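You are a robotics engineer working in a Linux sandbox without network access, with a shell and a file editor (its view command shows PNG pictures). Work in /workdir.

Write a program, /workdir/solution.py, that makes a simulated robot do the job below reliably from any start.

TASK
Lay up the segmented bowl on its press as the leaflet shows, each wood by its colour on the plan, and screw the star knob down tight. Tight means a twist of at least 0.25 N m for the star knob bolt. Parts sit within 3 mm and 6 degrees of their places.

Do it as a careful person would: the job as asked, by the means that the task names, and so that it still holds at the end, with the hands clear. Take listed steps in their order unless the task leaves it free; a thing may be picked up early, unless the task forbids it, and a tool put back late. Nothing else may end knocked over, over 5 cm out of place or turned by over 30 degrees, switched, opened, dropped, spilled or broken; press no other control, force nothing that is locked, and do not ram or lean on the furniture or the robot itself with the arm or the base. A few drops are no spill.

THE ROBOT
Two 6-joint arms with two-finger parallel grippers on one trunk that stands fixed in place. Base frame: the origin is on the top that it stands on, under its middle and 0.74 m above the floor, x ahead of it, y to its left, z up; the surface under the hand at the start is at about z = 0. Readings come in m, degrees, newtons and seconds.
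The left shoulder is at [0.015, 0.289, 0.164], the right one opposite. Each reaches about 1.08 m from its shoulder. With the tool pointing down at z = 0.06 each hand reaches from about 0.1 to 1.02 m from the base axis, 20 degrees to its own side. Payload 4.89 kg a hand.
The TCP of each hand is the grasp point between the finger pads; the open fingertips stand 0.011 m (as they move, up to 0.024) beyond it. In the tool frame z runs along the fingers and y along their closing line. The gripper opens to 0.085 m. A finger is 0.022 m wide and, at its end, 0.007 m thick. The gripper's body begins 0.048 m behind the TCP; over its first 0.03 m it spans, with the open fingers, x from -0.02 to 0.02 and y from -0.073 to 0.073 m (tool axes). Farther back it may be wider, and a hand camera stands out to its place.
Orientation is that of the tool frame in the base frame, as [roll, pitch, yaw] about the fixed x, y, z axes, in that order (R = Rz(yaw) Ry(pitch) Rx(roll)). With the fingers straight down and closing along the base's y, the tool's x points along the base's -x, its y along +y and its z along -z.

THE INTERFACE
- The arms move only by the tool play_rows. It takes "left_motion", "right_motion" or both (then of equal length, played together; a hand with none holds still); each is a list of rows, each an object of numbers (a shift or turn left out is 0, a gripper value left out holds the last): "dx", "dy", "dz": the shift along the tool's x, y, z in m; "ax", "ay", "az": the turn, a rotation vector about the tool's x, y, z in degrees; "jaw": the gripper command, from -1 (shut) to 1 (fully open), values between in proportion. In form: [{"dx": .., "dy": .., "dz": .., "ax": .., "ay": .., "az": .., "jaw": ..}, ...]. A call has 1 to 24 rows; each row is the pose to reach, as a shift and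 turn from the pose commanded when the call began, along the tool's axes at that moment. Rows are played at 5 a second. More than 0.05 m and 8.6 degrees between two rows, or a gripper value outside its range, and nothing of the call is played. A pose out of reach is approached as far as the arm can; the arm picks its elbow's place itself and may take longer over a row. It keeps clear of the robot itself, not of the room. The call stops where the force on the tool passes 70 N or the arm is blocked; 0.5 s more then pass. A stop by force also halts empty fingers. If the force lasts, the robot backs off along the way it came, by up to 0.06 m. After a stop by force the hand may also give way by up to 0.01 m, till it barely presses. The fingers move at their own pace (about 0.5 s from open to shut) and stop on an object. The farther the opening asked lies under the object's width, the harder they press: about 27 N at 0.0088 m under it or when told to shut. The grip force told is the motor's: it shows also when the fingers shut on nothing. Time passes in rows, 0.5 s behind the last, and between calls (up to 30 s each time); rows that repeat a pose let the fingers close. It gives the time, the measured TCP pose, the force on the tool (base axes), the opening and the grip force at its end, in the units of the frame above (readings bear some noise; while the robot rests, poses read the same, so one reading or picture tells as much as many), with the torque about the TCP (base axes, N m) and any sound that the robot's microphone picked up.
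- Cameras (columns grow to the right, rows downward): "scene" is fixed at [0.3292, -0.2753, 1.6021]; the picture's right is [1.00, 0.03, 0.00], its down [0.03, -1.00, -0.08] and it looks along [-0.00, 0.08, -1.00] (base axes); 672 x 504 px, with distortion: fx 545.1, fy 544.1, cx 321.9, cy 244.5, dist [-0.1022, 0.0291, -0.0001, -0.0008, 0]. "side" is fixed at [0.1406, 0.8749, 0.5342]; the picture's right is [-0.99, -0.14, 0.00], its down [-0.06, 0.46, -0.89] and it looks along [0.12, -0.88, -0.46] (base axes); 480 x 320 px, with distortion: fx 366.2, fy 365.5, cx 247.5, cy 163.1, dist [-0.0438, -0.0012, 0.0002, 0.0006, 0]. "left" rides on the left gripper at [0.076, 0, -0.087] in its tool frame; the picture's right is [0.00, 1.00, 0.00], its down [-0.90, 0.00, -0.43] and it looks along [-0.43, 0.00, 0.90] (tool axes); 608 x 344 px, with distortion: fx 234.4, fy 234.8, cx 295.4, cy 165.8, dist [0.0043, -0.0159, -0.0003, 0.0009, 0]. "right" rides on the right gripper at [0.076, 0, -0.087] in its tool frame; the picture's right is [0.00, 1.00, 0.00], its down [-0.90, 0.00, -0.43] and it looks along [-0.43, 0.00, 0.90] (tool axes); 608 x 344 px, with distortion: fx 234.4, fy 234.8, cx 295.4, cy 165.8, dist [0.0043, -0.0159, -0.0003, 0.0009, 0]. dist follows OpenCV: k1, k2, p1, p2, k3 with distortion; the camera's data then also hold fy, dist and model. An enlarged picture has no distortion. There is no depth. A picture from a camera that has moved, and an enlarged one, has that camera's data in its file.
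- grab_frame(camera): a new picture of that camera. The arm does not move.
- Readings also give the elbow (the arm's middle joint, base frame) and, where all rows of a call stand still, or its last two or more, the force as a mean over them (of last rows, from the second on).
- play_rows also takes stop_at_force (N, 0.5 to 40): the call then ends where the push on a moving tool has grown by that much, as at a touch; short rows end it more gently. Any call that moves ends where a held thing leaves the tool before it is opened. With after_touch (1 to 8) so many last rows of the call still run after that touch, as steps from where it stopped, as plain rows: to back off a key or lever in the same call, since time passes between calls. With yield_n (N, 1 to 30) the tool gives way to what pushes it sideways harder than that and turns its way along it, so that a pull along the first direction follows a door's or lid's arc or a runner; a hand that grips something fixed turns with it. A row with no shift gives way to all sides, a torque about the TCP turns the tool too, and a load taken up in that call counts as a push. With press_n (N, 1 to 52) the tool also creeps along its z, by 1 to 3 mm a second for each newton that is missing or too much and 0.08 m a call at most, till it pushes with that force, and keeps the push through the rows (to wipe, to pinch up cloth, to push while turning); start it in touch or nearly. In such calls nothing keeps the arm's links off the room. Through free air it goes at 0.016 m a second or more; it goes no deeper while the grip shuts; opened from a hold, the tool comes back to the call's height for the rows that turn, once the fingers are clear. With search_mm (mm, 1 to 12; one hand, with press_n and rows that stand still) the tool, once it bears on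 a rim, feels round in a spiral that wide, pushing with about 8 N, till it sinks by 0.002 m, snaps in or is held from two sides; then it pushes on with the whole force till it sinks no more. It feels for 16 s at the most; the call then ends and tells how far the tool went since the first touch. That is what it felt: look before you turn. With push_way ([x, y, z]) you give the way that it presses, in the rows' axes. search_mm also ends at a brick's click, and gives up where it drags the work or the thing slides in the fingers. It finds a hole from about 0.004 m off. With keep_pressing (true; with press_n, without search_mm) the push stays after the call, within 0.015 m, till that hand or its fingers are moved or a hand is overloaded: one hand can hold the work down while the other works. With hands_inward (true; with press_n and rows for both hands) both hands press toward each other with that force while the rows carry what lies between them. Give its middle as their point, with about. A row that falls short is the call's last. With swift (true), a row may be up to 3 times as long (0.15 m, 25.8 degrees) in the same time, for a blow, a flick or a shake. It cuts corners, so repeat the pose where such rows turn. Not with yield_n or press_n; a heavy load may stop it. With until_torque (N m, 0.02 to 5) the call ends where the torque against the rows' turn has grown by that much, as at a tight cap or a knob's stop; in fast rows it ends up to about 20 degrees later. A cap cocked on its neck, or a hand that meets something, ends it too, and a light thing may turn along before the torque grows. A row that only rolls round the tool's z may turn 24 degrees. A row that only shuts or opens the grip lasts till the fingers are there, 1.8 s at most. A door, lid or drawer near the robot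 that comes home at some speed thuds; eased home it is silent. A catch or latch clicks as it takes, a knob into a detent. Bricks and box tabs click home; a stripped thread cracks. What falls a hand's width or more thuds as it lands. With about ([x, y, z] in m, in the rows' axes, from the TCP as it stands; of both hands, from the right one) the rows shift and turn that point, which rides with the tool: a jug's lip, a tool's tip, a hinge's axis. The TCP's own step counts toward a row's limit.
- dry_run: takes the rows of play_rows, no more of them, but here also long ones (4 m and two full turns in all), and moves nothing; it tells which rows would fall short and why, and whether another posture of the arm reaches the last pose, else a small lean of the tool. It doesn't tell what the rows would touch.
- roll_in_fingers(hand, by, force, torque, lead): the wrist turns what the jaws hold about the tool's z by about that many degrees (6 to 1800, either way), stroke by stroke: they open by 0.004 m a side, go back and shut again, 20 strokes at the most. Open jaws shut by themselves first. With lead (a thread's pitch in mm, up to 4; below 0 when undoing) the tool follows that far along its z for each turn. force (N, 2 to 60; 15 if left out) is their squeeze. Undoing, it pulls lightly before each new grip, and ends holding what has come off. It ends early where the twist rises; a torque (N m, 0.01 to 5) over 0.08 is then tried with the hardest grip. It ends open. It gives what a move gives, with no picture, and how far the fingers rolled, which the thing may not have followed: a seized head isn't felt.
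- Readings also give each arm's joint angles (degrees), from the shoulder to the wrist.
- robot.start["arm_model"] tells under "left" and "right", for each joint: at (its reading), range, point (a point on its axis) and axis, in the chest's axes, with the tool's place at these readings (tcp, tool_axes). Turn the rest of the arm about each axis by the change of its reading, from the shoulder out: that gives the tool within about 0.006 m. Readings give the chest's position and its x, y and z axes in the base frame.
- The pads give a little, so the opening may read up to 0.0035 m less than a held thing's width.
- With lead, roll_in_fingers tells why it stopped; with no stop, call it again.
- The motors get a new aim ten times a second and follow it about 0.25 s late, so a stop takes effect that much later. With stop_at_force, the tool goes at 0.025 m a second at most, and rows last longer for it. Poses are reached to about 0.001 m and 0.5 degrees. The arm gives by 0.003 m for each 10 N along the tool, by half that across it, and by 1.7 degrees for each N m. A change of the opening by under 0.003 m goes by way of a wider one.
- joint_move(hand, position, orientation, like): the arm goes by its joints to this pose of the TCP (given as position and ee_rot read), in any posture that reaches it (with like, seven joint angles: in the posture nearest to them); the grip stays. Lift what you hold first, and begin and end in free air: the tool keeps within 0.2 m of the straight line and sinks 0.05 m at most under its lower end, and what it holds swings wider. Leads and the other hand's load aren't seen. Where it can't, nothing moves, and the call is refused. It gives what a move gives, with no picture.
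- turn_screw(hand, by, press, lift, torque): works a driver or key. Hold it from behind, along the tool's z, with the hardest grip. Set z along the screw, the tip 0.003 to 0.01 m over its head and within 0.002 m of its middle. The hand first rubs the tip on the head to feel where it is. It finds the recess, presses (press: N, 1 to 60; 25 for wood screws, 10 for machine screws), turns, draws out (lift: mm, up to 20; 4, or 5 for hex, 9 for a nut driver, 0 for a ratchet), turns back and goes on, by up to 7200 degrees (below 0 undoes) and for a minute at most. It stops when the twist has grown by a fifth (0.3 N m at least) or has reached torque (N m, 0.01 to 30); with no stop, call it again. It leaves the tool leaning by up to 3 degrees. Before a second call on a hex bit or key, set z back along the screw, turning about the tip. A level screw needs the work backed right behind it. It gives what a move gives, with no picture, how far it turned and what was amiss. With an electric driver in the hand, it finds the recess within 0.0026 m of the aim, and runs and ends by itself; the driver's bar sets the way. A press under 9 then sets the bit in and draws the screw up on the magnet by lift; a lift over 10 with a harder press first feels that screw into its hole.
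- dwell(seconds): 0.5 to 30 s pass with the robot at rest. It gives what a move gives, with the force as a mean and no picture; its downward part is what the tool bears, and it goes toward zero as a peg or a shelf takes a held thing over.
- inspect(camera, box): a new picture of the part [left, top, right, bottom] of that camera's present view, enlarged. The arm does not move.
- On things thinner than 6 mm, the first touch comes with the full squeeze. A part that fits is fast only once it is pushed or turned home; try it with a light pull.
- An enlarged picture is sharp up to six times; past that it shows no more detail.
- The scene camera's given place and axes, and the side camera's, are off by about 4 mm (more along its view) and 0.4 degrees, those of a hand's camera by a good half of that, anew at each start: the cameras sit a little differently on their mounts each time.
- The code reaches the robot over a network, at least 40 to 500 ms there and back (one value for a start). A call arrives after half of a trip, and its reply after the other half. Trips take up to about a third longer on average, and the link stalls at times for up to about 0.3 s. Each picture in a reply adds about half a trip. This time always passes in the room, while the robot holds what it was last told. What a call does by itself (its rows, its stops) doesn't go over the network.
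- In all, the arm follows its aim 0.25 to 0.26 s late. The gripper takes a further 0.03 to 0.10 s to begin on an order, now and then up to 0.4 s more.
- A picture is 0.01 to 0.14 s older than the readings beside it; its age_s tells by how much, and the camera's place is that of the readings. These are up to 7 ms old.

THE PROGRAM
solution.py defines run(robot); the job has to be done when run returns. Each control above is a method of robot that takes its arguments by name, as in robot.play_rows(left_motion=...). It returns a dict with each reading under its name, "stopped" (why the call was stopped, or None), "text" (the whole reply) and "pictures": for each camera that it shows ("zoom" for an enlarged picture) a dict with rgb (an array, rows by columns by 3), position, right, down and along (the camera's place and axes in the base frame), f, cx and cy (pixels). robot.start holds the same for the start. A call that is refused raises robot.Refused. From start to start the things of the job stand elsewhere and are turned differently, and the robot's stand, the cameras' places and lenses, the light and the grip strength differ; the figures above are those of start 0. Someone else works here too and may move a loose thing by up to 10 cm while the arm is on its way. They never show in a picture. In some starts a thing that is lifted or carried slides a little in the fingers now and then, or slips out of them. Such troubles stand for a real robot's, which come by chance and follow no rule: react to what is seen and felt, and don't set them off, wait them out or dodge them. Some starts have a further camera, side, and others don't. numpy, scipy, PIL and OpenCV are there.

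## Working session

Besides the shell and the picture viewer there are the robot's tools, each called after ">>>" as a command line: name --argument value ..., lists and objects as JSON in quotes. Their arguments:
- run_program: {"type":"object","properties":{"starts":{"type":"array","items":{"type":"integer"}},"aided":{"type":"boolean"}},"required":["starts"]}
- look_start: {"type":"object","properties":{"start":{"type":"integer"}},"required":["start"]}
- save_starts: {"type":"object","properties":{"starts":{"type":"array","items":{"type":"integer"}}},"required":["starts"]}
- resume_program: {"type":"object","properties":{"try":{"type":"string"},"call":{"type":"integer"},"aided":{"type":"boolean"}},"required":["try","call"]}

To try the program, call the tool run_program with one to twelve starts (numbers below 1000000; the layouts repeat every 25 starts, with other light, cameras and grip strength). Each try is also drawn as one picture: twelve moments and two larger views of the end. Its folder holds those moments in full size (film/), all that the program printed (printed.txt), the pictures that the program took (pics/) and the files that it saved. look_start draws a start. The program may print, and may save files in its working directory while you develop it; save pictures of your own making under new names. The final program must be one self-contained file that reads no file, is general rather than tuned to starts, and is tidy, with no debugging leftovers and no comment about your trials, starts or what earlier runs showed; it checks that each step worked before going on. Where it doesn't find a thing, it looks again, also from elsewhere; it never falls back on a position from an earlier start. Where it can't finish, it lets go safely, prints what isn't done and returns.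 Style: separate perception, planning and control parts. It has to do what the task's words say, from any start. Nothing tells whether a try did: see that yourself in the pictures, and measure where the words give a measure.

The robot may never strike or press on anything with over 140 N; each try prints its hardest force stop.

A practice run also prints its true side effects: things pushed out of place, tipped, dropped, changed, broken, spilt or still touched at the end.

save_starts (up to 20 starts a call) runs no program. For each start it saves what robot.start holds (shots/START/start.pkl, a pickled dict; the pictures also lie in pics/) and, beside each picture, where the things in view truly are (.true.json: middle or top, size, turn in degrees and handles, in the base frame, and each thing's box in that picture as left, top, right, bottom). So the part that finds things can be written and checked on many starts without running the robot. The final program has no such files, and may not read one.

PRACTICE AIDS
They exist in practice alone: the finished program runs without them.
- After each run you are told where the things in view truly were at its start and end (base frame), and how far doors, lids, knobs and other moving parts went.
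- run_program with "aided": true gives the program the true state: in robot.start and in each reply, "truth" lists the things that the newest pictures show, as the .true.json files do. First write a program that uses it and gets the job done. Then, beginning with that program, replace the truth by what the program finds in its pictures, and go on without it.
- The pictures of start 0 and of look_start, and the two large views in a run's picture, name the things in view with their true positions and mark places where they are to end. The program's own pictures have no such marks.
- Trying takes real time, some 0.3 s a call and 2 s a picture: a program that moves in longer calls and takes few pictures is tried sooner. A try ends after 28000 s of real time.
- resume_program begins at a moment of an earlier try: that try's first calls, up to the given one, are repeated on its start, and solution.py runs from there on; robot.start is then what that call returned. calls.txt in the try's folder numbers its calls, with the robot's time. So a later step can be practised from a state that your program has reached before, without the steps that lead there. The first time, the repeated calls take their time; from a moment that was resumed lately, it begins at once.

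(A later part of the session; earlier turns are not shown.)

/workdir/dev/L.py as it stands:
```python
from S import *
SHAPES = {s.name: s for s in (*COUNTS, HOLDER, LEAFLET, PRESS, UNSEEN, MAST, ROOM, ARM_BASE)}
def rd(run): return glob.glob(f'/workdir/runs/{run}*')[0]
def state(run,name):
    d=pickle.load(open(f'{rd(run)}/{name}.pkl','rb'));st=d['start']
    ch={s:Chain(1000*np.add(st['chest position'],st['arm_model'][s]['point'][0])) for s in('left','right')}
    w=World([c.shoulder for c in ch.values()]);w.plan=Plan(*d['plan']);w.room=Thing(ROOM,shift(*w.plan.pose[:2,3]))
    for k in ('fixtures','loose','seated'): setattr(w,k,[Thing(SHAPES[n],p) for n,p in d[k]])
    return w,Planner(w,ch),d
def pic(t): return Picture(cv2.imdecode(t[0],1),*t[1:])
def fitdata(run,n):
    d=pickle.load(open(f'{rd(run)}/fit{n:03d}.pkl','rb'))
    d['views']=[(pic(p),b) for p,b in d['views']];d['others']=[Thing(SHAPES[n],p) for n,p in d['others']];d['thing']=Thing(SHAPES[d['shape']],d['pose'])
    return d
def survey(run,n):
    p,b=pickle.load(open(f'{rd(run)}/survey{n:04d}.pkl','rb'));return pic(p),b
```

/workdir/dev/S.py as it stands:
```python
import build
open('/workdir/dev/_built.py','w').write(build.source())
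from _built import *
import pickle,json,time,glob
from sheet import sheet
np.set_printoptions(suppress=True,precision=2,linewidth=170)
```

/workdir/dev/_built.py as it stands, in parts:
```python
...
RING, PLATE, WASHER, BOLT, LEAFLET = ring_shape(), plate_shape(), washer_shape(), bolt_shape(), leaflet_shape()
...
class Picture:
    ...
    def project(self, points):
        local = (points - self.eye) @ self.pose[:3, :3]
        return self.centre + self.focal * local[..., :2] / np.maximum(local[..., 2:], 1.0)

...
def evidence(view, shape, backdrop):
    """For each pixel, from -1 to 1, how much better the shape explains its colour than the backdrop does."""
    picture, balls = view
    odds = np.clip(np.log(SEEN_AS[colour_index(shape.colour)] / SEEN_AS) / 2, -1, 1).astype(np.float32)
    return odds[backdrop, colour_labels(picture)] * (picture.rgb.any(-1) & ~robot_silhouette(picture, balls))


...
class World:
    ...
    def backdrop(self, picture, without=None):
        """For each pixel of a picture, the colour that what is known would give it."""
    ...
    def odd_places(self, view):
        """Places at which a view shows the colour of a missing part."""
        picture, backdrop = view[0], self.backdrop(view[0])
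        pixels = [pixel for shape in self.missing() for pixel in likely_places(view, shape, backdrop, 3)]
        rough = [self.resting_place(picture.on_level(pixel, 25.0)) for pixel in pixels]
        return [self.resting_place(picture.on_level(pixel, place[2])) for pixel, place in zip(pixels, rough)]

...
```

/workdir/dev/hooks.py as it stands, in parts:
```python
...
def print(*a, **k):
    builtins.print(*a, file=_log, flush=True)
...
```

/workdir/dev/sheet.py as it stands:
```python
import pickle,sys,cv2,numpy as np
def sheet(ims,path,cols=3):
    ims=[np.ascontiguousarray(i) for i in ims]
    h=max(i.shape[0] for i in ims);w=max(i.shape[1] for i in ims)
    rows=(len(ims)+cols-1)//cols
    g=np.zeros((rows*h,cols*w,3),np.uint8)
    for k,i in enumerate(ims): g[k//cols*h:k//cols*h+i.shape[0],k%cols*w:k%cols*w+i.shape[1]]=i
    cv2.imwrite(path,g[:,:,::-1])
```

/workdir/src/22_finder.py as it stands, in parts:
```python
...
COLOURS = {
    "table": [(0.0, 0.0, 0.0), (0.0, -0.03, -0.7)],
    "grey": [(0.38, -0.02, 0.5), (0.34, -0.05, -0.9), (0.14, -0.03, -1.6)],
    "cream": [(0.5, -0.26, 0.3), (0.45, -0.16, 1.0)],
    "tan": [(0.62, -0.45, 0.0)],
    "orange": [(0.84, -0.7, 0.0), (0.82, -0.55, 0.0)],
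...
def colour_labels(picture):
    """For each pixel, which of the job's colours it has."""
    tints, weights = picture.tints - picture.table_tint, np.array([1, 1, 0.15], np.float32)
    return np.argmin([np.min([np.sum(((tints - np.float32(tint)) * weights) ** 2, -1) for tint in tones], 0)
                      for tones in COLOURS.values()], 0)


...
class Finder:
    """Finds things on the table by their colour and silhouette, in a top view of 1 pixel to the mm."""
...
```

View /workdir/dev/b.png

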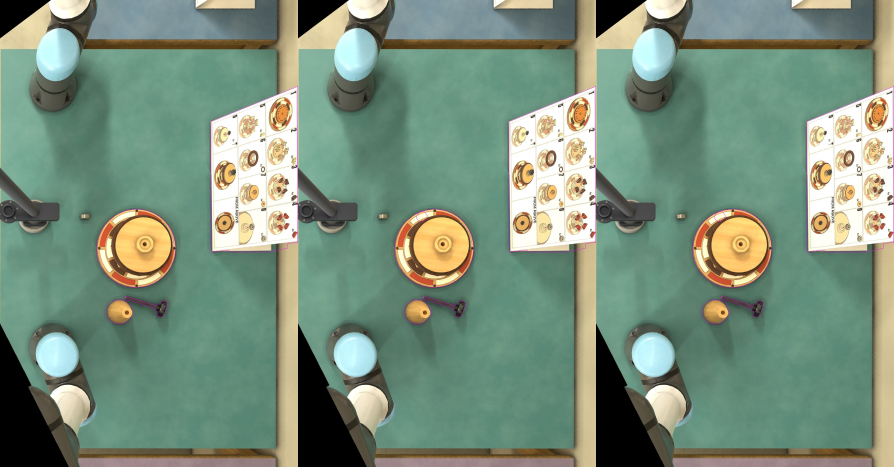

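View /workdir/dev/a.png

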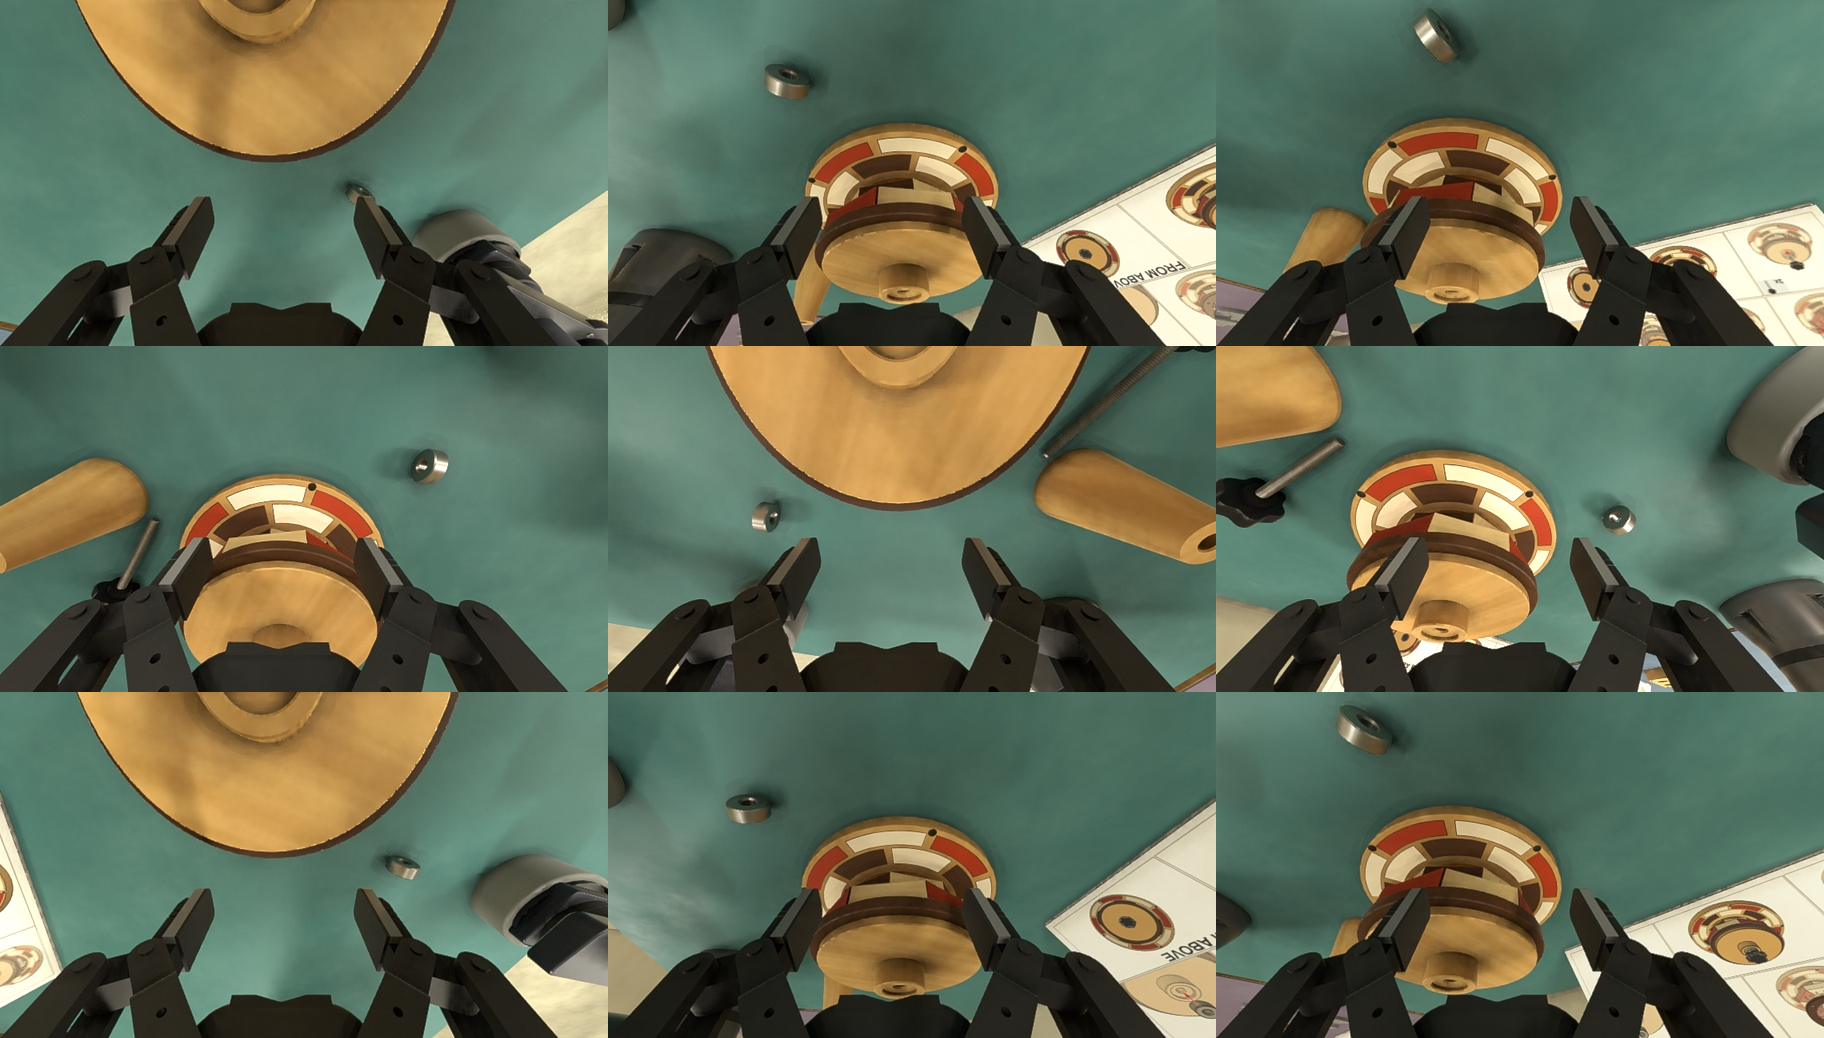

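```bash
cd /workdir; cat src/20_picture.py src/21_edges.py src/22_finder.py; cat dev/q8.py dev/hooks.py
```

```text
# ======================================================================================
# Perception
# ======================================================================================

class Picture:
    """A picture without distortion; its pose has x to the right, y downward and z along the view.

    table_tint is how its camera sees the bare table, once that is known.
    """

    def __init__(self, rgb, pose, focal, centre, table_tint=None):
        self.rgb, self.pose, self.focal, self.centre = rgb, pose, focal, np.asarray(centre, float)
        self.size = np.array(rgb.shape[1::-1])
        self.table_tint = table_tint

    @classmethod
    def from_reply(cls, data):
        left, _, right = np.linalg.svd(np.array([data["right"], data["down"], data["along"]], float).T)
        pose = frame(1000 * np.asarray(data["position"], float), left @ right)
        return cls(np.asarray(data["rgb"]), pose, float(data["f"]), (data["cx"], data["cy"]))

    def placed(self, pose, table_tint=None):
        return Picture(self.rgb, pose, self.focal, self.centre, self.table_tint if table_tint is None else table_tint)

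    @property
    def eye(self):
        return self.pose[:3, 3]

    @property
    def pixels(self):
        return np.dstack(np.meshgrid(*map(np.arange, self.size)))

    @cached_property
    def smooth(self):
        return cv2.GaussianBlur(self.rgb.astype(np.float32), (0, 0), 0.7)

    @property
    def tints(self):
        """ln(red / green), ln(blue / green) and ln(green) of each pixel."""
        logs = np.log(self.smooth + 4)
        return np.dstack([logs[..., 0] - logs[..., 1], logs[..., 2] - logs[..., 1], logs[..., 1]])

    def project(self, points):
        local = (points - self.eye) @ self.pose[:3, :3]
        return self.centre + self.focal * local[..., :2] / np.maximum(local[..., 2:], 1.0)

    def on_level(self, pixels, height):
        """The points at a height that pixels show."""
        pixels = (np.asarray(pixels, float) - self.centre) / self.focal
        rays = np.concatenate([pixels, np.ones_like(pixels[..., :1])], -1) @ self.pose[:3, :3].T
        return self.eye + rays * (height - self.eye[2]) / rays[..., 2:]

    def holds(self, pixels, border=0.0):
        return np.all((pixels >= border) & (pixels <= self.size - 1 - border), -1)

    def pixels_per_mm(self, point):
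        return self.focal / max((point - self.eye) @ self.pose[:3, 2], 1.0)

    def frame_round(self, points, border):
        """The box [left, top, right, bottom] in this view that holds the points with a border."""
        pixels, border = self.project(points), border * self.pixels_per_mm(np.mean(points, 0))
        low = np.clip(pixels.min(0) - border, 0, self.size - 60)
        return np.r_[low, np.clip(pixels.max(0) + border, low + 60, self.size)]


def top_view(pictures, x_range, y_range, scale):
    """Pictures from one place, redrawn as one view straight down, scale pixels to the mm of table.

    What none of them shows is black.
    """
    eye = pictures[0].eye
    size = int((x_range[1] - x_range[0]) * scale), int((y_range[1] - y_range[0]) * scale)
    view = Picture(np.zeros((size[1], size[0], 3), np.uint8), frame(eye, np.diag([1.0, -1, -1])), scale * eye[2],
                   (scale * (eye[0] - x_range[0]), scale * (y_range[1] - eye[1])))
    points = view.on_level(view.pixels, 0.0)
    for picture in pictures:
        pixels = picture.project(points).astype(np.float32)
        shown = picture.holds(pixels, 2)
        view.rgb[shown] = np.maximum(cv2.remap(picture.rgb, pixels, None, cv2.INTER_LINEAR)[shown], 1)
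    return view


def outline(thing, eye):
    """A thing's edges as seen from a place: points with tangents, in its own frame."""
    eye, edges = carry(inverse(thing.pose), eye), [thing.shape.edges]
    for x, y, bottom, top, radius in thing.shape.rods:
        towards = eye[:2] - (x, y)
        if length(towards) > 1.5 * radius:
            for side in (-1, 1):
                way = bearing(towards) + side * math.degrees(math.acos(radius / length(towards)))
                foot = (x, y, 0) + radius * heading(way)
                edges.append(line(foot + bottom * UP, foot + top * UP, 2.0))
    return np.vstack(edges)


def in_sight(points, eye, things, balls):
    """Which points neither things nor the robot's balls hide from the eye."""
    rays = unit(eye - points)
    steps = points[:, None] + rays[:, None] * np.array([1, 2, 3.5, 6, 9, 13, 18, 24, 31, 40, 52, 68, 90])[:, None]
    seen = np.ones(len(points), bool)
    for thing in things:
        near = length(steps - thing.centre) < thing.shape.reach
        if near.any():
            seen[np.nonzero(near)[0][thing.distance(steps[near]) < -0.12]] = False
    offsets = balls[None, :, :3] - points[:, None]
    along = np.sum(offsets * rays[:, None], -1)
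    between = (along > 0) & (along < length(eye - points)[:, None] - balls[:, 3])
    return seen & ~np.any(between & (np.sum(offsets**2, -1) - along**2 < balls[:, 3] ** 2), 1)


def find_edges(picture, pose, edges, reach, contrast=None):
    """Looks across each model edge, up to reach pixels to either side, for the edge in the picture.

    contrast gives, for each point, the change of colour expected towards the left of its tangent.
    Returns the pixels found, the directions looked along, and where there was an edge.
    """
    pixels = picture.project(carry(pose, edges[:, :3]))
    ahead = picture.project(carry(pose, edges[:, :3] + 0.2 * edges[:, 3:])) - pixels
    along = unit(ahead)
    across = np.c_[along[:, 1], -along[:, 0]]
    offsets = np.arange(-math.ceil(reach) - 1.5, math.ceil(reach) + 1.6, 0.5)
    profile = 0
    for aside in (-1.5, 0, 1.5):
        where = pixels[:, None] + offsets[:, None] * across[:, None] + aside * along[:, None]
        profile += cv2.remap(picture.smooth, where.astype(np.float32), None, cv2.INTER_CUBIC,
                             borderMode=cv2.BORDER_REPLICATE) / 3
    change, offsets = (profile[:, 4:] - profile[:, :-4]) / 2, offsets[2:-2]
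    if contrast is None:
        strength = length(change - 0.6 * change.mean(-1, keepdims=True))
    else:
        strength = np.sum(change * contrast[:, None], -1)
    rows = np.arange(len(edges))
    peaks = (strength[:, 1:-1] >= strength[:, :-2]) & (strength[:, 1:-1] >= strength[:, 2:])
    best = 1 + np.argmax(peaks * strength[:, 1:-1] * np.exp(-(offsets[1:-1] / reach) ** 2), 1)
    before, peak, after = (strength[rows, best + k] for k in (-1, 0, 1))
    found = offsets[best] + 0.25 * (before - after) / np.minimum(before - 2 * peak + after, -1e-6)
    good = peaks[rows, best - 1] & (peak > 0.6 + 0.012 * profile.mean((1, 2)))
    return pixels + np.where(good, found, 0)[:, None] * across, across, good


def rightly_matched(model, found, across, scale):
    """Which edges found in a picture lie nearer to their own model edge than to one beside it."""
    aside = np.sum((model[None] - model[:, None]) * across[:, None], -1)
    error = np.sum((found - model) * across, 1)[:, None]
    ahead = np.sqrt(np.maximum(length(model[None] - model[:, None]) ** 2 - aside**2, 0))
    rival = (np.abs(across @ across.T) > 0.95) & (ahead < 3 * scale) & (np.abs(aside) > 0.3 * scale + 0.15 * ahead)
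    return ~np.any(rival & (np.abs(error - aside) < np.abs(error)), 1)


def solve(misfit, start, spread):
    """The values, near zero as spread says, that make a misfit in pixels small; outliers count little."""
    free = np.flatnonzero(spread)

    def expand(scaled):
        values = np.zeros(len(spread))
        values[free] = scaled * spread[free]
        return values

    def robust(scaled):
        errors = misfit(expand(scaled))
        return np.r_[errors * np.sqrt(np.log1p(errors**2) / np.maximum(errors**2, 1e-12)), 2 * scaled]

    return expand(least_squares(robust, start[free] / spread[free], method="lm", xtol=1e-4, ftol=1e-5).x)


def refine(thing, views, spread, reaches, others=(), axes=None):
    """Fits a thing's edges to views, each a picture with the robot's balls at that moment.

    spread says how far the pose may be off along and about axes (the thing's own if none are
    given); reaches are the search widths of the rounds, in mm. Returns the thing at its fitted
    pose, and the share of its edges in sight that the pictures bear out.
    """
    axes = thing.pose @ shift(*thing.shape.centre) if axes is None else axes
    held, values, spread = inverse(axes) @ thing.pose, np.zeros(6), np.array(spread, float)

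    def pose_for(twist):
        return axes @ from_twist(twist) @ held

    def errors(twist):
        pose = pose_for(twist)
        return [np.sum((picture.project(carry(pose, points)) - pixels) * across, 1)
                for picture, points, pixels, across, _ in matches]

    for reach in reaches:
        trial, matches, beside = Thing(thing.shape, pose_for(values)), [], []
        for picture, balls in views:
            edges, scale = outline(trial, picture.eye), picture.pixels_per_mm(trial.centre)
            points = carry(trial.pose, edges[:, :3])
            apart_from_others = np.all([other.distance(points) > 2 for other in others], 0)
            edges = edges[picture.holds(picture.project(points), 4) & apart_from_others
                          & in_sight(points, picture.eye, [trial, *others], balls)]
            if len(edges):
                model = picture.project(carry(trial.pose, edges[:, :3]))
                pixels, across, good = find_edges(picture, trial.pose, edges, max(1.5, reach * scale))
                good &= rightly_matched(model, pixels, across, scale)
                matches.append((picture, edges[good, :3], pixels[good], across[good], max(0.8, 0.45 * scale)))
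                beside.append(length(model[:, None] - model[good]) < 1.4 * scale)
        if sum(len(match[1]) for match in matches) < 12:
            return thing, 0.0
        values = solve(lambda twist: np.concatenate(errors(twist)), values, spread)
    # Of two edges close beside each other, as at a bevel, a picture may show only one.
    borne_out = np.concatenate([near[:, np.abs(error) < match[4]].any(1)
                                for near, error, match in zip(beside, errors(values), matches)])
    return Thing(thing.shape, pose_for(values)), borne_out.sum() / max(len(borne_out), 0.2 * len(thing.shape.edges))


def quarter_turn(picture, pose, radius, height):
    """The logarithms of the colours round a circle, degree by degree, summed over its four quarters."""
    pixels = picture.project(carry(pose, radius * heading(np.arange(360)) + height * UP))
    colours = cv2.remap(picture.smooth, pixels[None].astype(np.float32), None, cv2.INTER_LINEAR)
    return np.log(colours + 4).reshape(4, 90, 3).sum(0)


def by_its_holes(picture, ring):
    """The rim ring, turned so that its holes lie on the dark spots of its band."""
    brightness = quarter_turn(picture, ring.pose, RING_HOLES, RING_HEIGHT)[:, 0]
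    spots = sum(np.roll(brightness, step) for step in (-1, 0, 1)) - 0.75 * sum(np.roll(brightness, step) for step in (-6, -5, 5, 6))
    return Thing(RING, ring.pose @ turn("z", np.argmin(spots)))


@dataclass
class Plan:
    """The plan on the press. Its frame has a cream inner field at 0 degrees; red_at is -22.5 or 22.5."""
    pose: np.ndarray
    red_at: float

    @classmethod
    def read(cls, view, press):
        """The plan as a top view shows it: the rings of fields repeat four times a turn."""
        def phase(fields, weights):
            colours = quarter_turn(view, press.pose, np.mean(fields), PLAN_HEIGHT)
            return math.degrees(np.angle(colours @ weights @ np.exp(4j * np.radians(np.arange(90))))) / 4

        cream, red = phase(INNER_FIELDS, (0, 1, 0)), phase(OUTER_FIELDS, (1, -1, 0))
        return cls(press.pose @ turn("z", cream), 22.5 if (red - cream) % 90 < 45 else -22.5)

    def seats(self, shape):
        """The poses in which a segment or the rim ring may sit."""
        first = {SHORT_CREAM: 0.0, SHORT_BROWN: 45.0, LONG_CREAM: -self.red_at}.get(shape, self.red_at)
        layer = 2 if shape is RING else int(shape in (LONG_RED, LONG_CREAM))
        place = shift(0, (SHORT_RADIUS, LONG_RADIUS, 0)[layer], DISC_HEIGHT + layer * SEGMENT_HEIGHT)
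        return [self.pose @ turn("z", first + 90 * k - 90) @ place for k in range(4)]

    def fields(self):
        """Each kind of field: its colour, its inner and outer radius, and where the first of its four lies."""
        return [("cream", *INNER_FIELDS, 0.0), ("brown", *INNER_FIELDS, 45.0),
                ("cream", *OUTER_FIELDS, -self.red_at), ("red", *OUTER_FIELDS, self.red_at)]

    def coloured(self, picture):
        """Each kind of field's colour, with the pixels of a picture that look towards it."""
        local = carry(inverse(self.pose), picture.on_level(picture.pixels, PLAN_HEIGHT))
        radius, angle = length(local[..., :2]), np.degrees(np.arctan2(local[..., 1], local[..., 0]))
        return [(colour, (radius > inner) & (radius < outer) & (np.abs((angle - middle + 45) % 90 - 45) < HALF_FIELD))
                for colour, inner, outer, middle in self.fields()]

    def edges(self):
        """The borders of the fields, each run with the field on its left, and the contrast there."""
        edges, contrast, centre = [], [], PLAN_HEIGHT * UP
        for (colour, inner, outer, middle), k in itertools.product(self.fields(), range(4)):
            wider = -0.7 if colour == "cream" else 0.0
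            low, high = middle + 90 * k - HALF_FIELD, middle + 90 * k + HALF_FIELD
            sides = [centre + np.outer(ends, heading(way)) + wider * heading(way + aside)
                     for ends, way, aside in (((inner, outer), low, -90), ((outer, inner), high, 90))]
            border = np.vstack([circle(centre, outer + wider, 12, low + 1, high - 1),
                                circle(centre, inner - wider, 12, low + 1, high - 1) * (1, 1, 1, -1, -1, -1),
                                *(line(*side) for side in sides)])
            edges.append(border)
            contrast += [(0, 0, 1) if colour == "cream" else (0, -1, 0)] * len(border)
        edges = np.vstack(edges)
        outside_disc = length(edges[:, :2]) > 80
        return edges[outside_disc], np.array(contrast, float)[outside_disc]


def fit_plan(plan, views, things, camera_spread, reaches):
    """Fits the plan to views, and with it the error of the camera's mounting.

    Returns the plan, that error, and the share of the fields' borders that the pictures bear out.
    """
    edges, contrast = plan.edges()
    spread = np.r_[20, 20, 1.5 * any(camera_spread), 0, 0, 10, camera_spread]
    values = np.zeros(12)

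    def errors(trial):
        pose, error = plan.pose @ from_twist(trial[:6]), from_twist(trial[6:])
        return np.concatenate([np.sum((picture.placed(picture.pose @ error).project(carry(pose, points)) - pixels)
                                      * across, 1) for picture, points, pixels, across in matches])

    for reach in reaches:
        pose, matches, count = plan.pose @ from_twist(values[:6]), [], 0
< truncated lines 292-329 >
...  return cv2.dilate(mask.astype(np.uint8), cv2.getStructuringElement(cv2.MORPH_ELLIPSE, (size, size))) > 0


def hull_of_largest(mask):
    """The convex hull of a mask's largest patch."""
    patches, _ = cv2.findContours(mask.astype(np.uint8), cv2.RETR_EXTERNAL, cv2.CHAIN_APPROX_SIMPLE)
    hull = np.zeros(mask.shape, np.uint8)
    if patches:
        cv2.fillConvexPoly(hull, cv2.convexHull(max(patches, key=cv2.contourArea)), 1)
    return hull > 0


def silhouette(picture, thing, corner=(0, 0), size=None):
    """The pixels that a thing covers, in the whole picture or in a window of it."""
    def filled(points):
        local = (carry(thing.pose, points) - picture.eye) @ picture.pose[:3, 2]
        pixels = picture.project(carry(thing.pose, points[local > 20])) - corner
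        mask = np.zeros(tuple(picture.size if size is None else size)[::-1], np.uint8)
        if len(pixels) > 2:
            cv2.fillConvexPoly(mask, cv2.convexHull(np.round(16 * pixels).astype(np.int32)), 1, shift=4)
        return mask > 0

    covered = False
    for solid in thing.shape.solids:
        part = filled(solid.corners)
        if solid.bore:
            ends = [carry(solid.pose, circle((0, 0, z), solid.bore, 36)[:, :3]) for z in (solid.bottom, solid.top)]
            part &= ~(filled(ends[0]) & filled(ends[1]))
        covered = covered | part
    return covered


def robot_silhouette(picture, balls):
    mask = np.zeros(picture.rgb.shape[:2], np.uint8)
    for *centre, radius in balls:
        if (centre - picture.eye) @ picture.pose[:3, 2] > 1.3 * radius:
            rim = np.array(centre) + radius * heading(np.arange(0, 360, 30)) @ facing(picture.eye - centre).T
            cv2.fillConvexPoly(mask, cv2.convexHull(np.round(picture.project(rim)).astype(np.int32)), 1)
    return mask > 0


class Finder:
    """Finds things on the table by their colour and silhouette, in a top view of 1 pixel to the mm."""

    def __init__(self, view, balls, fixtures, doubt, bounds):
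        """Searches within bounds. The robot's balls and the fixtures are left out, with a border of doubt mm."""
        self.view = view
        places = view.on_level(view.pixels, 0.0)[..., :2]
        table = np.all((places > bounds[0]) & (places < bounds[1]), -1) & view.rgb.any(-1)
        robot = np.any([robot_silhouette(view, balls), *(silhouette(view, thing) for thing in fixtures)], 0)
        view.table_tint = np.median(view.tints[table & ~robot], 0)
        labels = colour_labels(view)
        self.colours = {name: (labels == index) & view.rgb.any(-1) for index, name in enumerate(COLOURS)}
        self.colours["mixed"] = ~self.colours["table"]
        table &= hull_of_largest(self.colours["table"] & ~grown(robot, doubt) & table)
        self.open = table & ~(grown(robot, doubt) & (self.colours["grey"] | robot & self.colours["table"]))

    def account_for(self, thing, doubt=3.0):
        """Takes a thing's pixels out of the search."""
        covered = silhouette(self.view, thing)
        covered |= grown(covered, doubt) & ~self.colours["table"]
        self.open &= ~covered | (self.colours["grey"] if thing.shape is HOLDER else False)

    def _evidence(self, shape):
        """1 where a pixel speaks for the shape, -1 where it speaks against it."""
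        return np.select([~self.open, self.colours[shape.colour], self.colours["table"]], [0, 1, -1], 0.25).astype(np.float32)

    def _template(self, shape, place, yaw):
        """A thing at rest with its heart over a place, its picture, and where the picture's corner lies."""
        heart = carry(shape.rests[0], shape.heart)
        thing = Thing(shape, flat(*place[:2], 0, yaw) @ shift(-heart[0], -heart[1]) @ shape.rests[0])
        pixels = self.view.project(thing.corners)
        corner = np.floor(pixels.min(0) - 6).astype(int)
        return thing, silhouette(self.view, thing, corner, np.ceil(pixels.max(0) + 7).astype(int) - corner), corner

    def _promise(self, shape):
        """For each pixel, how much its surroundings look like the shape's heart."""
        span = round(shape.reach + 20)
        place = self.view.on_level(self.view.size / 2, 0.0)
        kernel = 0.0
        for yaw in np.arange(0, max(shape.period, 1), 30):
            thing = self._template(shape, place, yaw)[0]
            corner = np.round(self.view.project(carry(thing.pose, shape.heart))) - span
            kernel += silhouette(self.view, thing, corner, (2 * span + 1,) * 2)
        kernel = kernel.astype(np.float32) ** 3
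        return cv2.filter2D(self._evidence(shape), -1, kernel / kernel.sum(), borderType=cv2.BORDER_CONSTANT)

    def _slide(self, shape, evidence, place, yaw, reach):
        """The best fit of one silhouette within reach of a place: score, place, yaw and thing."""
        thing, mask, corner = self._template(shape, place, yaw)
        border = grown(mask, 4) & ~grown(mask, 1)
        offset = np.float32([[1, 0, reach - corner[0]], [0, 1, reach - corner[1]]])
        window = cv2.warpAffine(evidence, offset, (mask.shape[1] + 2 * reach, mask.shape[0] + 2 * reach))
        inside, spill = (cv2.matchTemplate(values, np.float32(part / part.sum()), cv2.TM_CCORR)
                         for values, part in ((window, mask), (np.maximum(window, 0), border)))
        _, score, _, best = cv2.minMaxLoc(inside - 0.6 * spill)
        step = np.array([best[0] - reach, reach - best[1], 0]) / self.view.pixels_per_mm(thing.centre)
        return score, place + step, yaw, Thing(shape, frame(step) @ thing.pose)

    def _match(self, shape, pixel):
        """The pose near a pixel in which the shape fits best, and its score."""
        evidence, reach = self._evidence(shape), round(8 + shape.reach / 4)
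        place = self.view.on_level(pixel, carry(shape.rests[0], shape.heart)[2])
        yaws = range(-40, 41, 10) if shape is LEAFLET else range(0, 360, 10) if shape.period == 360 else [0]
        _, place, yaw, _ = max((self._slide(shape, evidence, place, yaw, reach) for yaw in yaws), key=first_item)
        score, _, _, thing = max((self._slide(shape, evidence, place, yaw + more, 8) for more in range(-6, 7, 2)),
                                 key=first_item)
        return score, thing

    def find(self, shapes, most=1, least_score=0.4):
        """Up to so many things of shapes that share a colour, the clearest first."""
        promise, found = self._promise(shapes[0]), []
        for _ in range(most + 5):
            _, peak, _, pixel = cv2.minMaxLoc(promise)
            if peak < 0.05:
                break
            cv2.circle(promise, pixel, round(0.5 * shapes[0].reach), -1.0, -1)
            score, thing = max((self._match(shape, pixel) for shape in shapes), key=first_item)
            if score > least_score:
                found.append((score, thing))
                promise[silhouette(self.view, thing)] = -1
        kept = []
        for score, thing in sorted(found, key=first_item, reverse=True):
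            if len(kept) < most and all(other.distance(thing.centre) > 0 for other in kept):
                thing.score = score #DEV
                kept.append(thing)
                self.account_for(thing)
        return kept
from L import *
w,P,d=state('017_start1','stateend')
w.loose=[t for t in w.loose if not(abs(t.pose[1,3]+210)<30 and t.shape is SHORT_BROWN)]
V=pickle.load(open(rd('017_start1')+'/views.pkl','rb'))
tint=np.median(pic(V[0][2]).tints.reshape(-1,3),0)
groups={}
for n,pose,p,b in V: groups.setdefault((n,tuple(pose[:2,3].round())),[]).append((pic(p).placed(p[1],tint),b))
ims=[]
for (n,xy),views in groups.items():
    sh=SHAPES[n];keep=w.loose
    w.loose=[t for t in keep if not(t.shape is sh and length(t.pose[:2,3]-xy)<45)]
    truth={(285,-40):(281,-33,34),(390,0):(392,42,34),(410,-175):(379,-215,22),(465,-70):(424,-36,49),(270,390):(295,390,16),(240,60):(207,61,16)}[tuple(map(int,xy))]
    place=np.array([truth[0]+12,truth[1]-10,40.]);t0=time.time()
    th=anywhere(sh,place,views,w);w.loose=keep;sup=0
    print(n,len(views),round(sup,2),th.centre,truth,round(lean(th.pose),1),round(time.time()-t0,1))
    for p,b in views[:2]:
        im=p.rgb.copy();Q=carry(th.pose,outline(th,p.eye)[:,:3])
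        for u in p.project(Q[in_sight(Q,p.eye,[th],b)]): cv2.circle(im,tuple(np.round(u*8).astype(int)),10,(255,0,255),-1,cv2.LINE_AA,3)
        E=evidence((p,b),sh,w.backdrop(p));c=tuple(map(float,p.project(th.centre)))
        ims+=[cv2.getRectSubPix(im,(240,220),c),cv2.getRectSubPix(np.dstack([(127+127*E).astype(np.uint8)]*3),(240,220),c)]
sheet(ims,'a.png',8)
import pickle, time as _time, builtins, traceback
np.set_printoptions(suppress=True, precision=2, linewidth=200)
_log = open('log.txt', 'w')
_n = [0]
def print(*a, **k):
    builtins.print(*a, file=_log, flush=True)
_call = Link.call
def _logged(self, control, **a):
    _n[0] += 1
    r = _call(self, control, **a)
    if control not in ('inspect',):
        extra = {k: v for k, v in a.items() if 'motion' not in k}
        rows = [len(v) for k, v in a.items() if 'motion' in k]
        if r.get('stopped') or control != 'play_rows' or any('sound' in k or 'hear' in k for k in r) or 'press_n' in a:
            print(f'   [{_n[0]} t={r.get("time_s")}] {control} {rows} {extra} ->', ' | '.join(l for l in r['text'].split('\n') if not l.startswith(('time_s','left_','right_','chest')) and 'joints allow' not in l)[:420].replace('the force on the tool changed by as much as was asked; the commanded pose now lies on the row\'s line, as far along as the tool got','FORCE'))
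    return r
Link.call = _logged
_fits = [0]
def _record(kind, thing, out, support, views, others, **more):
    _fits[0] += 1
    print(f'   fit{_fits[0]} call{_n[0]} {thing.shape.name} sup {support:.2f} {kind} moved', to_twist(inverse(thing.pose) @ out.pose), 'at', out.pose[:3, 3])
    ims = []
    for pic, balls in views:
        im = pic.rgb.copy()
        for t, col in ((thing, (0, 120, 255)), (out, (255, 0, 255))):
            P = carry(t.pose, outline(t, pic.eye)[:, :3])
            for u in pic.project(P[in_sight(P, pic.eye, [t, *others], balls)]):
                if abs(u).max() < 4000: cv2.circle(im, tuple(np.round(u * 8).astype(int)), 8 if t is out else 4, col, -1, cv2.LINE_AA, 3)
        ims.append(im)
    cv2.imwrite(f'fit{_fits[0]:03d}.jpg', np.vstack([cv2.resize(i, (608, i.shape[0] * 608 // i.shape[1])) for i in ims])[..., ::-1])
    pickle.dump(dict(shape=thing.shape.name, pose=thing.pose, out=out.pose, views=[((cv2.imencode('.png', p.rgb)[1], p.pose, p.focal, p.centre, p.table_tint), b) for p, b in views],
                     others=[(o.shape.name, o.pose) for o in others], **more), open(f'fit{_fits[0]:03d}.pkl', 'wb'))
_refine, _follow, _anywhere, _all = refine, follow, anywhere, []
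def refine(*a):
    r = _refine(*a); _all.append(r); return r
def follow(thing, views, world, narrow, reaches, wide, axes):
    _all.clear()
    pose = _follow(thing, views, world, narrow, reaches, wide, axes)
    out, support = next((r for r in _all if r[0].pose is pose), max(_all, key=lambda r: r[1]))
    _record(('' if len(_all) == 1 else f'SEARCHED({_all[0][1]:.2f})') + ('' if pose is not None else ' REJECTED'), thing, out, support, views, world.near(thing), spread=narrow, reaches=reaches, axes=axes)
    return pose
def anywhere(shape, place, views, world):
    _all.clear()
    thing = _anywhere(shape, place, views, world)
    out, support = max(_all, key=lambda r: r[1])
    _record('ANYWHERE' + ('' if thing else ' REJECTED'), Thing(shape, frame(place)), thing or out, support, views, world.near(out), place=place)
    return thing
_fit_plan = fit_plan
def fit_plan(plan, views, *a):
    r = _fit_plan(plan, views, *a)
    print('   plan', len(views), to_twist(r[0].pose), r[0].red_at, 'cam', to_twist(r[1]), round(r[2], 2))
    return r
def save_state(job, name):
    w = job.world
    pickle.dump(dict(cam={s: a.camera_error for s, a in job.arms.items()}, tint={s: a.table_tint for s, a in job.arms.items()}, stake=w.loose.index(job.at_stake) if job.at_stake in w.loose else None, scene=job.scene_error, plan=(w.plan.pose, w.plan.red_at), working=job.working, n=_n[0],
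                     start={k: (v if k != 'pictures' else {c: {**p, 'rgb': np.asarray(p['rgb']).shape} for c, p in v.items()}) for k, v in job.link.robot.start.items() if k in ('pictures', 'arm_model', 'chest position')},
                     load=job.load and w.loose.index(job.load), held=job.held,
                     **{k: [(t.shape.name, t.pose) for t in getattr(w, k)] for k in ('fixtures', 'loose', 'seated')}), open(name + '.pkl', 'wb'))
SHAPES = {s.name: s for s in (*COUNTS, HOLDER, LEAFLET, PRESS, UNSEEN, MAST, ROOM, ARM_BASE)}
def load_state(robot, blob):
    import base64
    d = pickle.loads(base64.b64decode(blob))
    st = d['start']
    for p in st['pictures'].values(): p['rgb'] = np.zeros(p['rgb'], np.uint8)
    class R:
        start = {**robot.start, **st}
        def __getattr__(self, k): return getattr(robot, k)
    job = Job(R()); w = job.world
    _n[0] = d['n']
    job.link.call('dwell', seconds=0.5)
    w.plan = Plan(*d['plan']); w.room = Thing(ROOM, shift(*w.plan.pose[:2, 3]))
    for s, a in job.arms.items(): a.camera_error = d['cam'][s]; a.table_tint = d.get('tint', {}).get(s)
    job.scene_error, job.working, job.ready = d['scene'], d['working'], True
    for k in ('fixtures', 'loose', 'seated'): setattr(w, k, [Thing(SHAPES[n], p) for n, p in d[k]])
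    if d['held'] is not None: job.load, job.held = w.loose[d['load']], d['held']
    if d.get('stake') is not None: job.at_stake = w.loose[d['stake']]
    return job
def _wrap(name):
    f = getattr(Job, name)
    def g(self, *a, **k):
        if self.ready:
            save_state(self, f'state{_n[0]:04d}'); print(f'-- {name} after call {_n[0]} t={self.link.reading["time_s"]} real={_time.time() - _t0:.0f} cpu={_time.process_time():.0f}')
        return f(self, *a, **k)
    setattr(Job, name, g)
_t0 = _time.time()
for _name in ('transfer_next', 'free_hand', 'tighten'): _wrap(_name)
_find_loose = World.find_loose
def _fl(self, view, balls, doubt):
    _find_loose(self, view, balls, doubt)
    print('   survey', _n[0], 'missing', [s.name for s in self.missing()], 'low', [(t.shape.name, round(getattr(t, 'score', 1), 2)) for t in self.loose if getattr(t, 'score', 1) < 0.6])
    im = view.rgb.copy()
    for o in self.loose + self.fixtures:
        cv2.drawContours(im, cv2.findContours(silhouette(view, o).astype(np.uint8), cv2.RETR_LIST, cv2.CHAIN_APPROX_NONE)[0], -1, (255, 0, 255), 1)
    cv2.imwrite(f'survey{_n[0]:04d}.jpg', im[..., ::-1])
    pickle.dump(((cv2.imencode('.png', view.rgb)[1], view.pose, view.focal, view.centre), balls), open(f'survey{_n[0]:04d}.pkl', 'wb'))
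World.find_loose = _fl
_run = run
def run(robot):
    try: _run(robot)
    except Exception:
        print(traceback.format_exc()); raise
    finally:
        print('END real', round(_time.time() - _t0), 'cpu', round(_time.process_time()))
```

```bash
cd /workdir; sed -n 1,32p src/22_finder.py; cd dev; cat > q13.py <<'E'
from L import *
from sheet import sheet
w,P,d=state('021_start28','state0593')
w.loose=[t for t in w.loose if t.shape is not WASHER]
p,b=survey('021_start28',557)
Finder(p,b,w.robot,8,w.bench)
back=w.backdrop(p)
E=evidence((p,b),WASHER,back)
lab=colour_labels(p)
pal=np.array([(40,120,90),(120,120,120),(90,50,30),(200,150,70),(240,230,200),(200,40,30),(255,130,0),(255,0,255)],np.uint8)
c=tuple(map(float,p.project(np.array([250,-50,10.]))))
f=lambda im: cv2.resize(cv2.getRectSubPix(im,(360,360),c),None,fx=1.4,fy=1.4,interpolation=cv2.INTER_NEAREST)
ims=[f(p.rgb),f(pal[lab]),f(pal[back]),f(np.dstack([(127+127*E).astype(np.uint8)]*3))]
print(COLOURS, w.odd_places((p,b)))
dd=fitdata('021_start28',101)
for p,b in dd['views'][1:]:
    back=w.backdrop(p);E=evidence((p,b),WASHER,back);lab=colour_labels(p)
    g=lambda im: cv2.resize(im,(504,285))
    ims+=[g(p.rgb),g(pal[lab]),g(pal[back]),g(np.dstack([(127+127*E).astype(np.uint8)]*3))]
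    print(w.odd_places((p,b)))
sheet(ims,'a.png',4)
E
python q13.py
```

```text
# the tints of each colour, less the table's
COLOURS = {
    "table": [(0.0, 0.0, 0.0), (0.0, -0.03, -0.7)],
    "grey": [(0.38, -0.02, 0.5), (0.34, -0.05, -0.9), (0.14, -0.03, -1.6)],
    "cream": [(0.5, -0.26, 0.3), (0.45, -0.16, 1.0)],
    "tan": [(0.62, -0.45, 0.0)],
    "orange": [(0.84, -0.7, 0.0), (0.82, -0.55, 0.0)],
    "brown": [(0.74, -0.29, -0.7)],
    "red": [(1.3, -0.35, -0.6)],
}


def colour_labels(picture):
    """For each pixel, which of the job's colours it has."""
    tints, weights = picture.tints - picture.table_tint, np.array([1, 1, 0.15], np.float32)
    return np.argmin([np.min([np.sum(((tints - np.float32(tint)) * weights) ** 2, -1) for tint in tones], 0)
                      for tones in COLOURS.values()], 0)


def grown(mask, pixels):
    size = 2 * round(pixels) + 1
    return cv2.dilate(mask.astype(np.uint8), cv2.getStructuringElement(cv2.MORPH_ELLIPSE, (size, size))) > 0


def hull_of_largest(mask):
    """The convex hull of a mask's largest patch."""
    patches, _ = cv2.findContours(mask.astype(np.uint8), cv2.RETR_EXTERNAL, cv2.CHAIN_APPROX_SIMPLE)
    hull = np.zeros(mask.shape, np.uint8)
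    if patches:
        cv2.fillConvexPoly(hull, cv2.convexHull(max(patches, key=cv2.contourArea)), 1)
{'table': [(0.0, 0.0, 0.0), (0.0, -0.03, -0.7)], 'grey': [(0.38, -0.02, 0.5), (0.34, -0.05, -0.9), (0.14, -0.03, -1.6)], 'cream': [(0.5, -0.26, 0.3), (0.45, -0.16, 1.0)], 'tan': [(0.62, -0.45, 0.0)], 'orange': [(0.84, -0.7, 0.0), (0.82, -0.55, 0.0)], 'brown': [(0.74, -0.29, -0.7)], 'red': [(1.3, -0.35, -0.6)]} [array([ 224.15, -124.35,   34.  ]), array([295.83,   3.46,  34.  ]), array([266.52, -10.22,  34.  ])]
[array([ 643.66, -551.19,   14.  ]), array([161.75,  -4.81,  14.  ]), array([ 504.59, -613.89,   14.  ])]
[array([163.27,  -2.64,  14.  ]), array([ 715.22, -394.86,   14.  ]), array([ 280.91, -452.64,   14.  ])]
```

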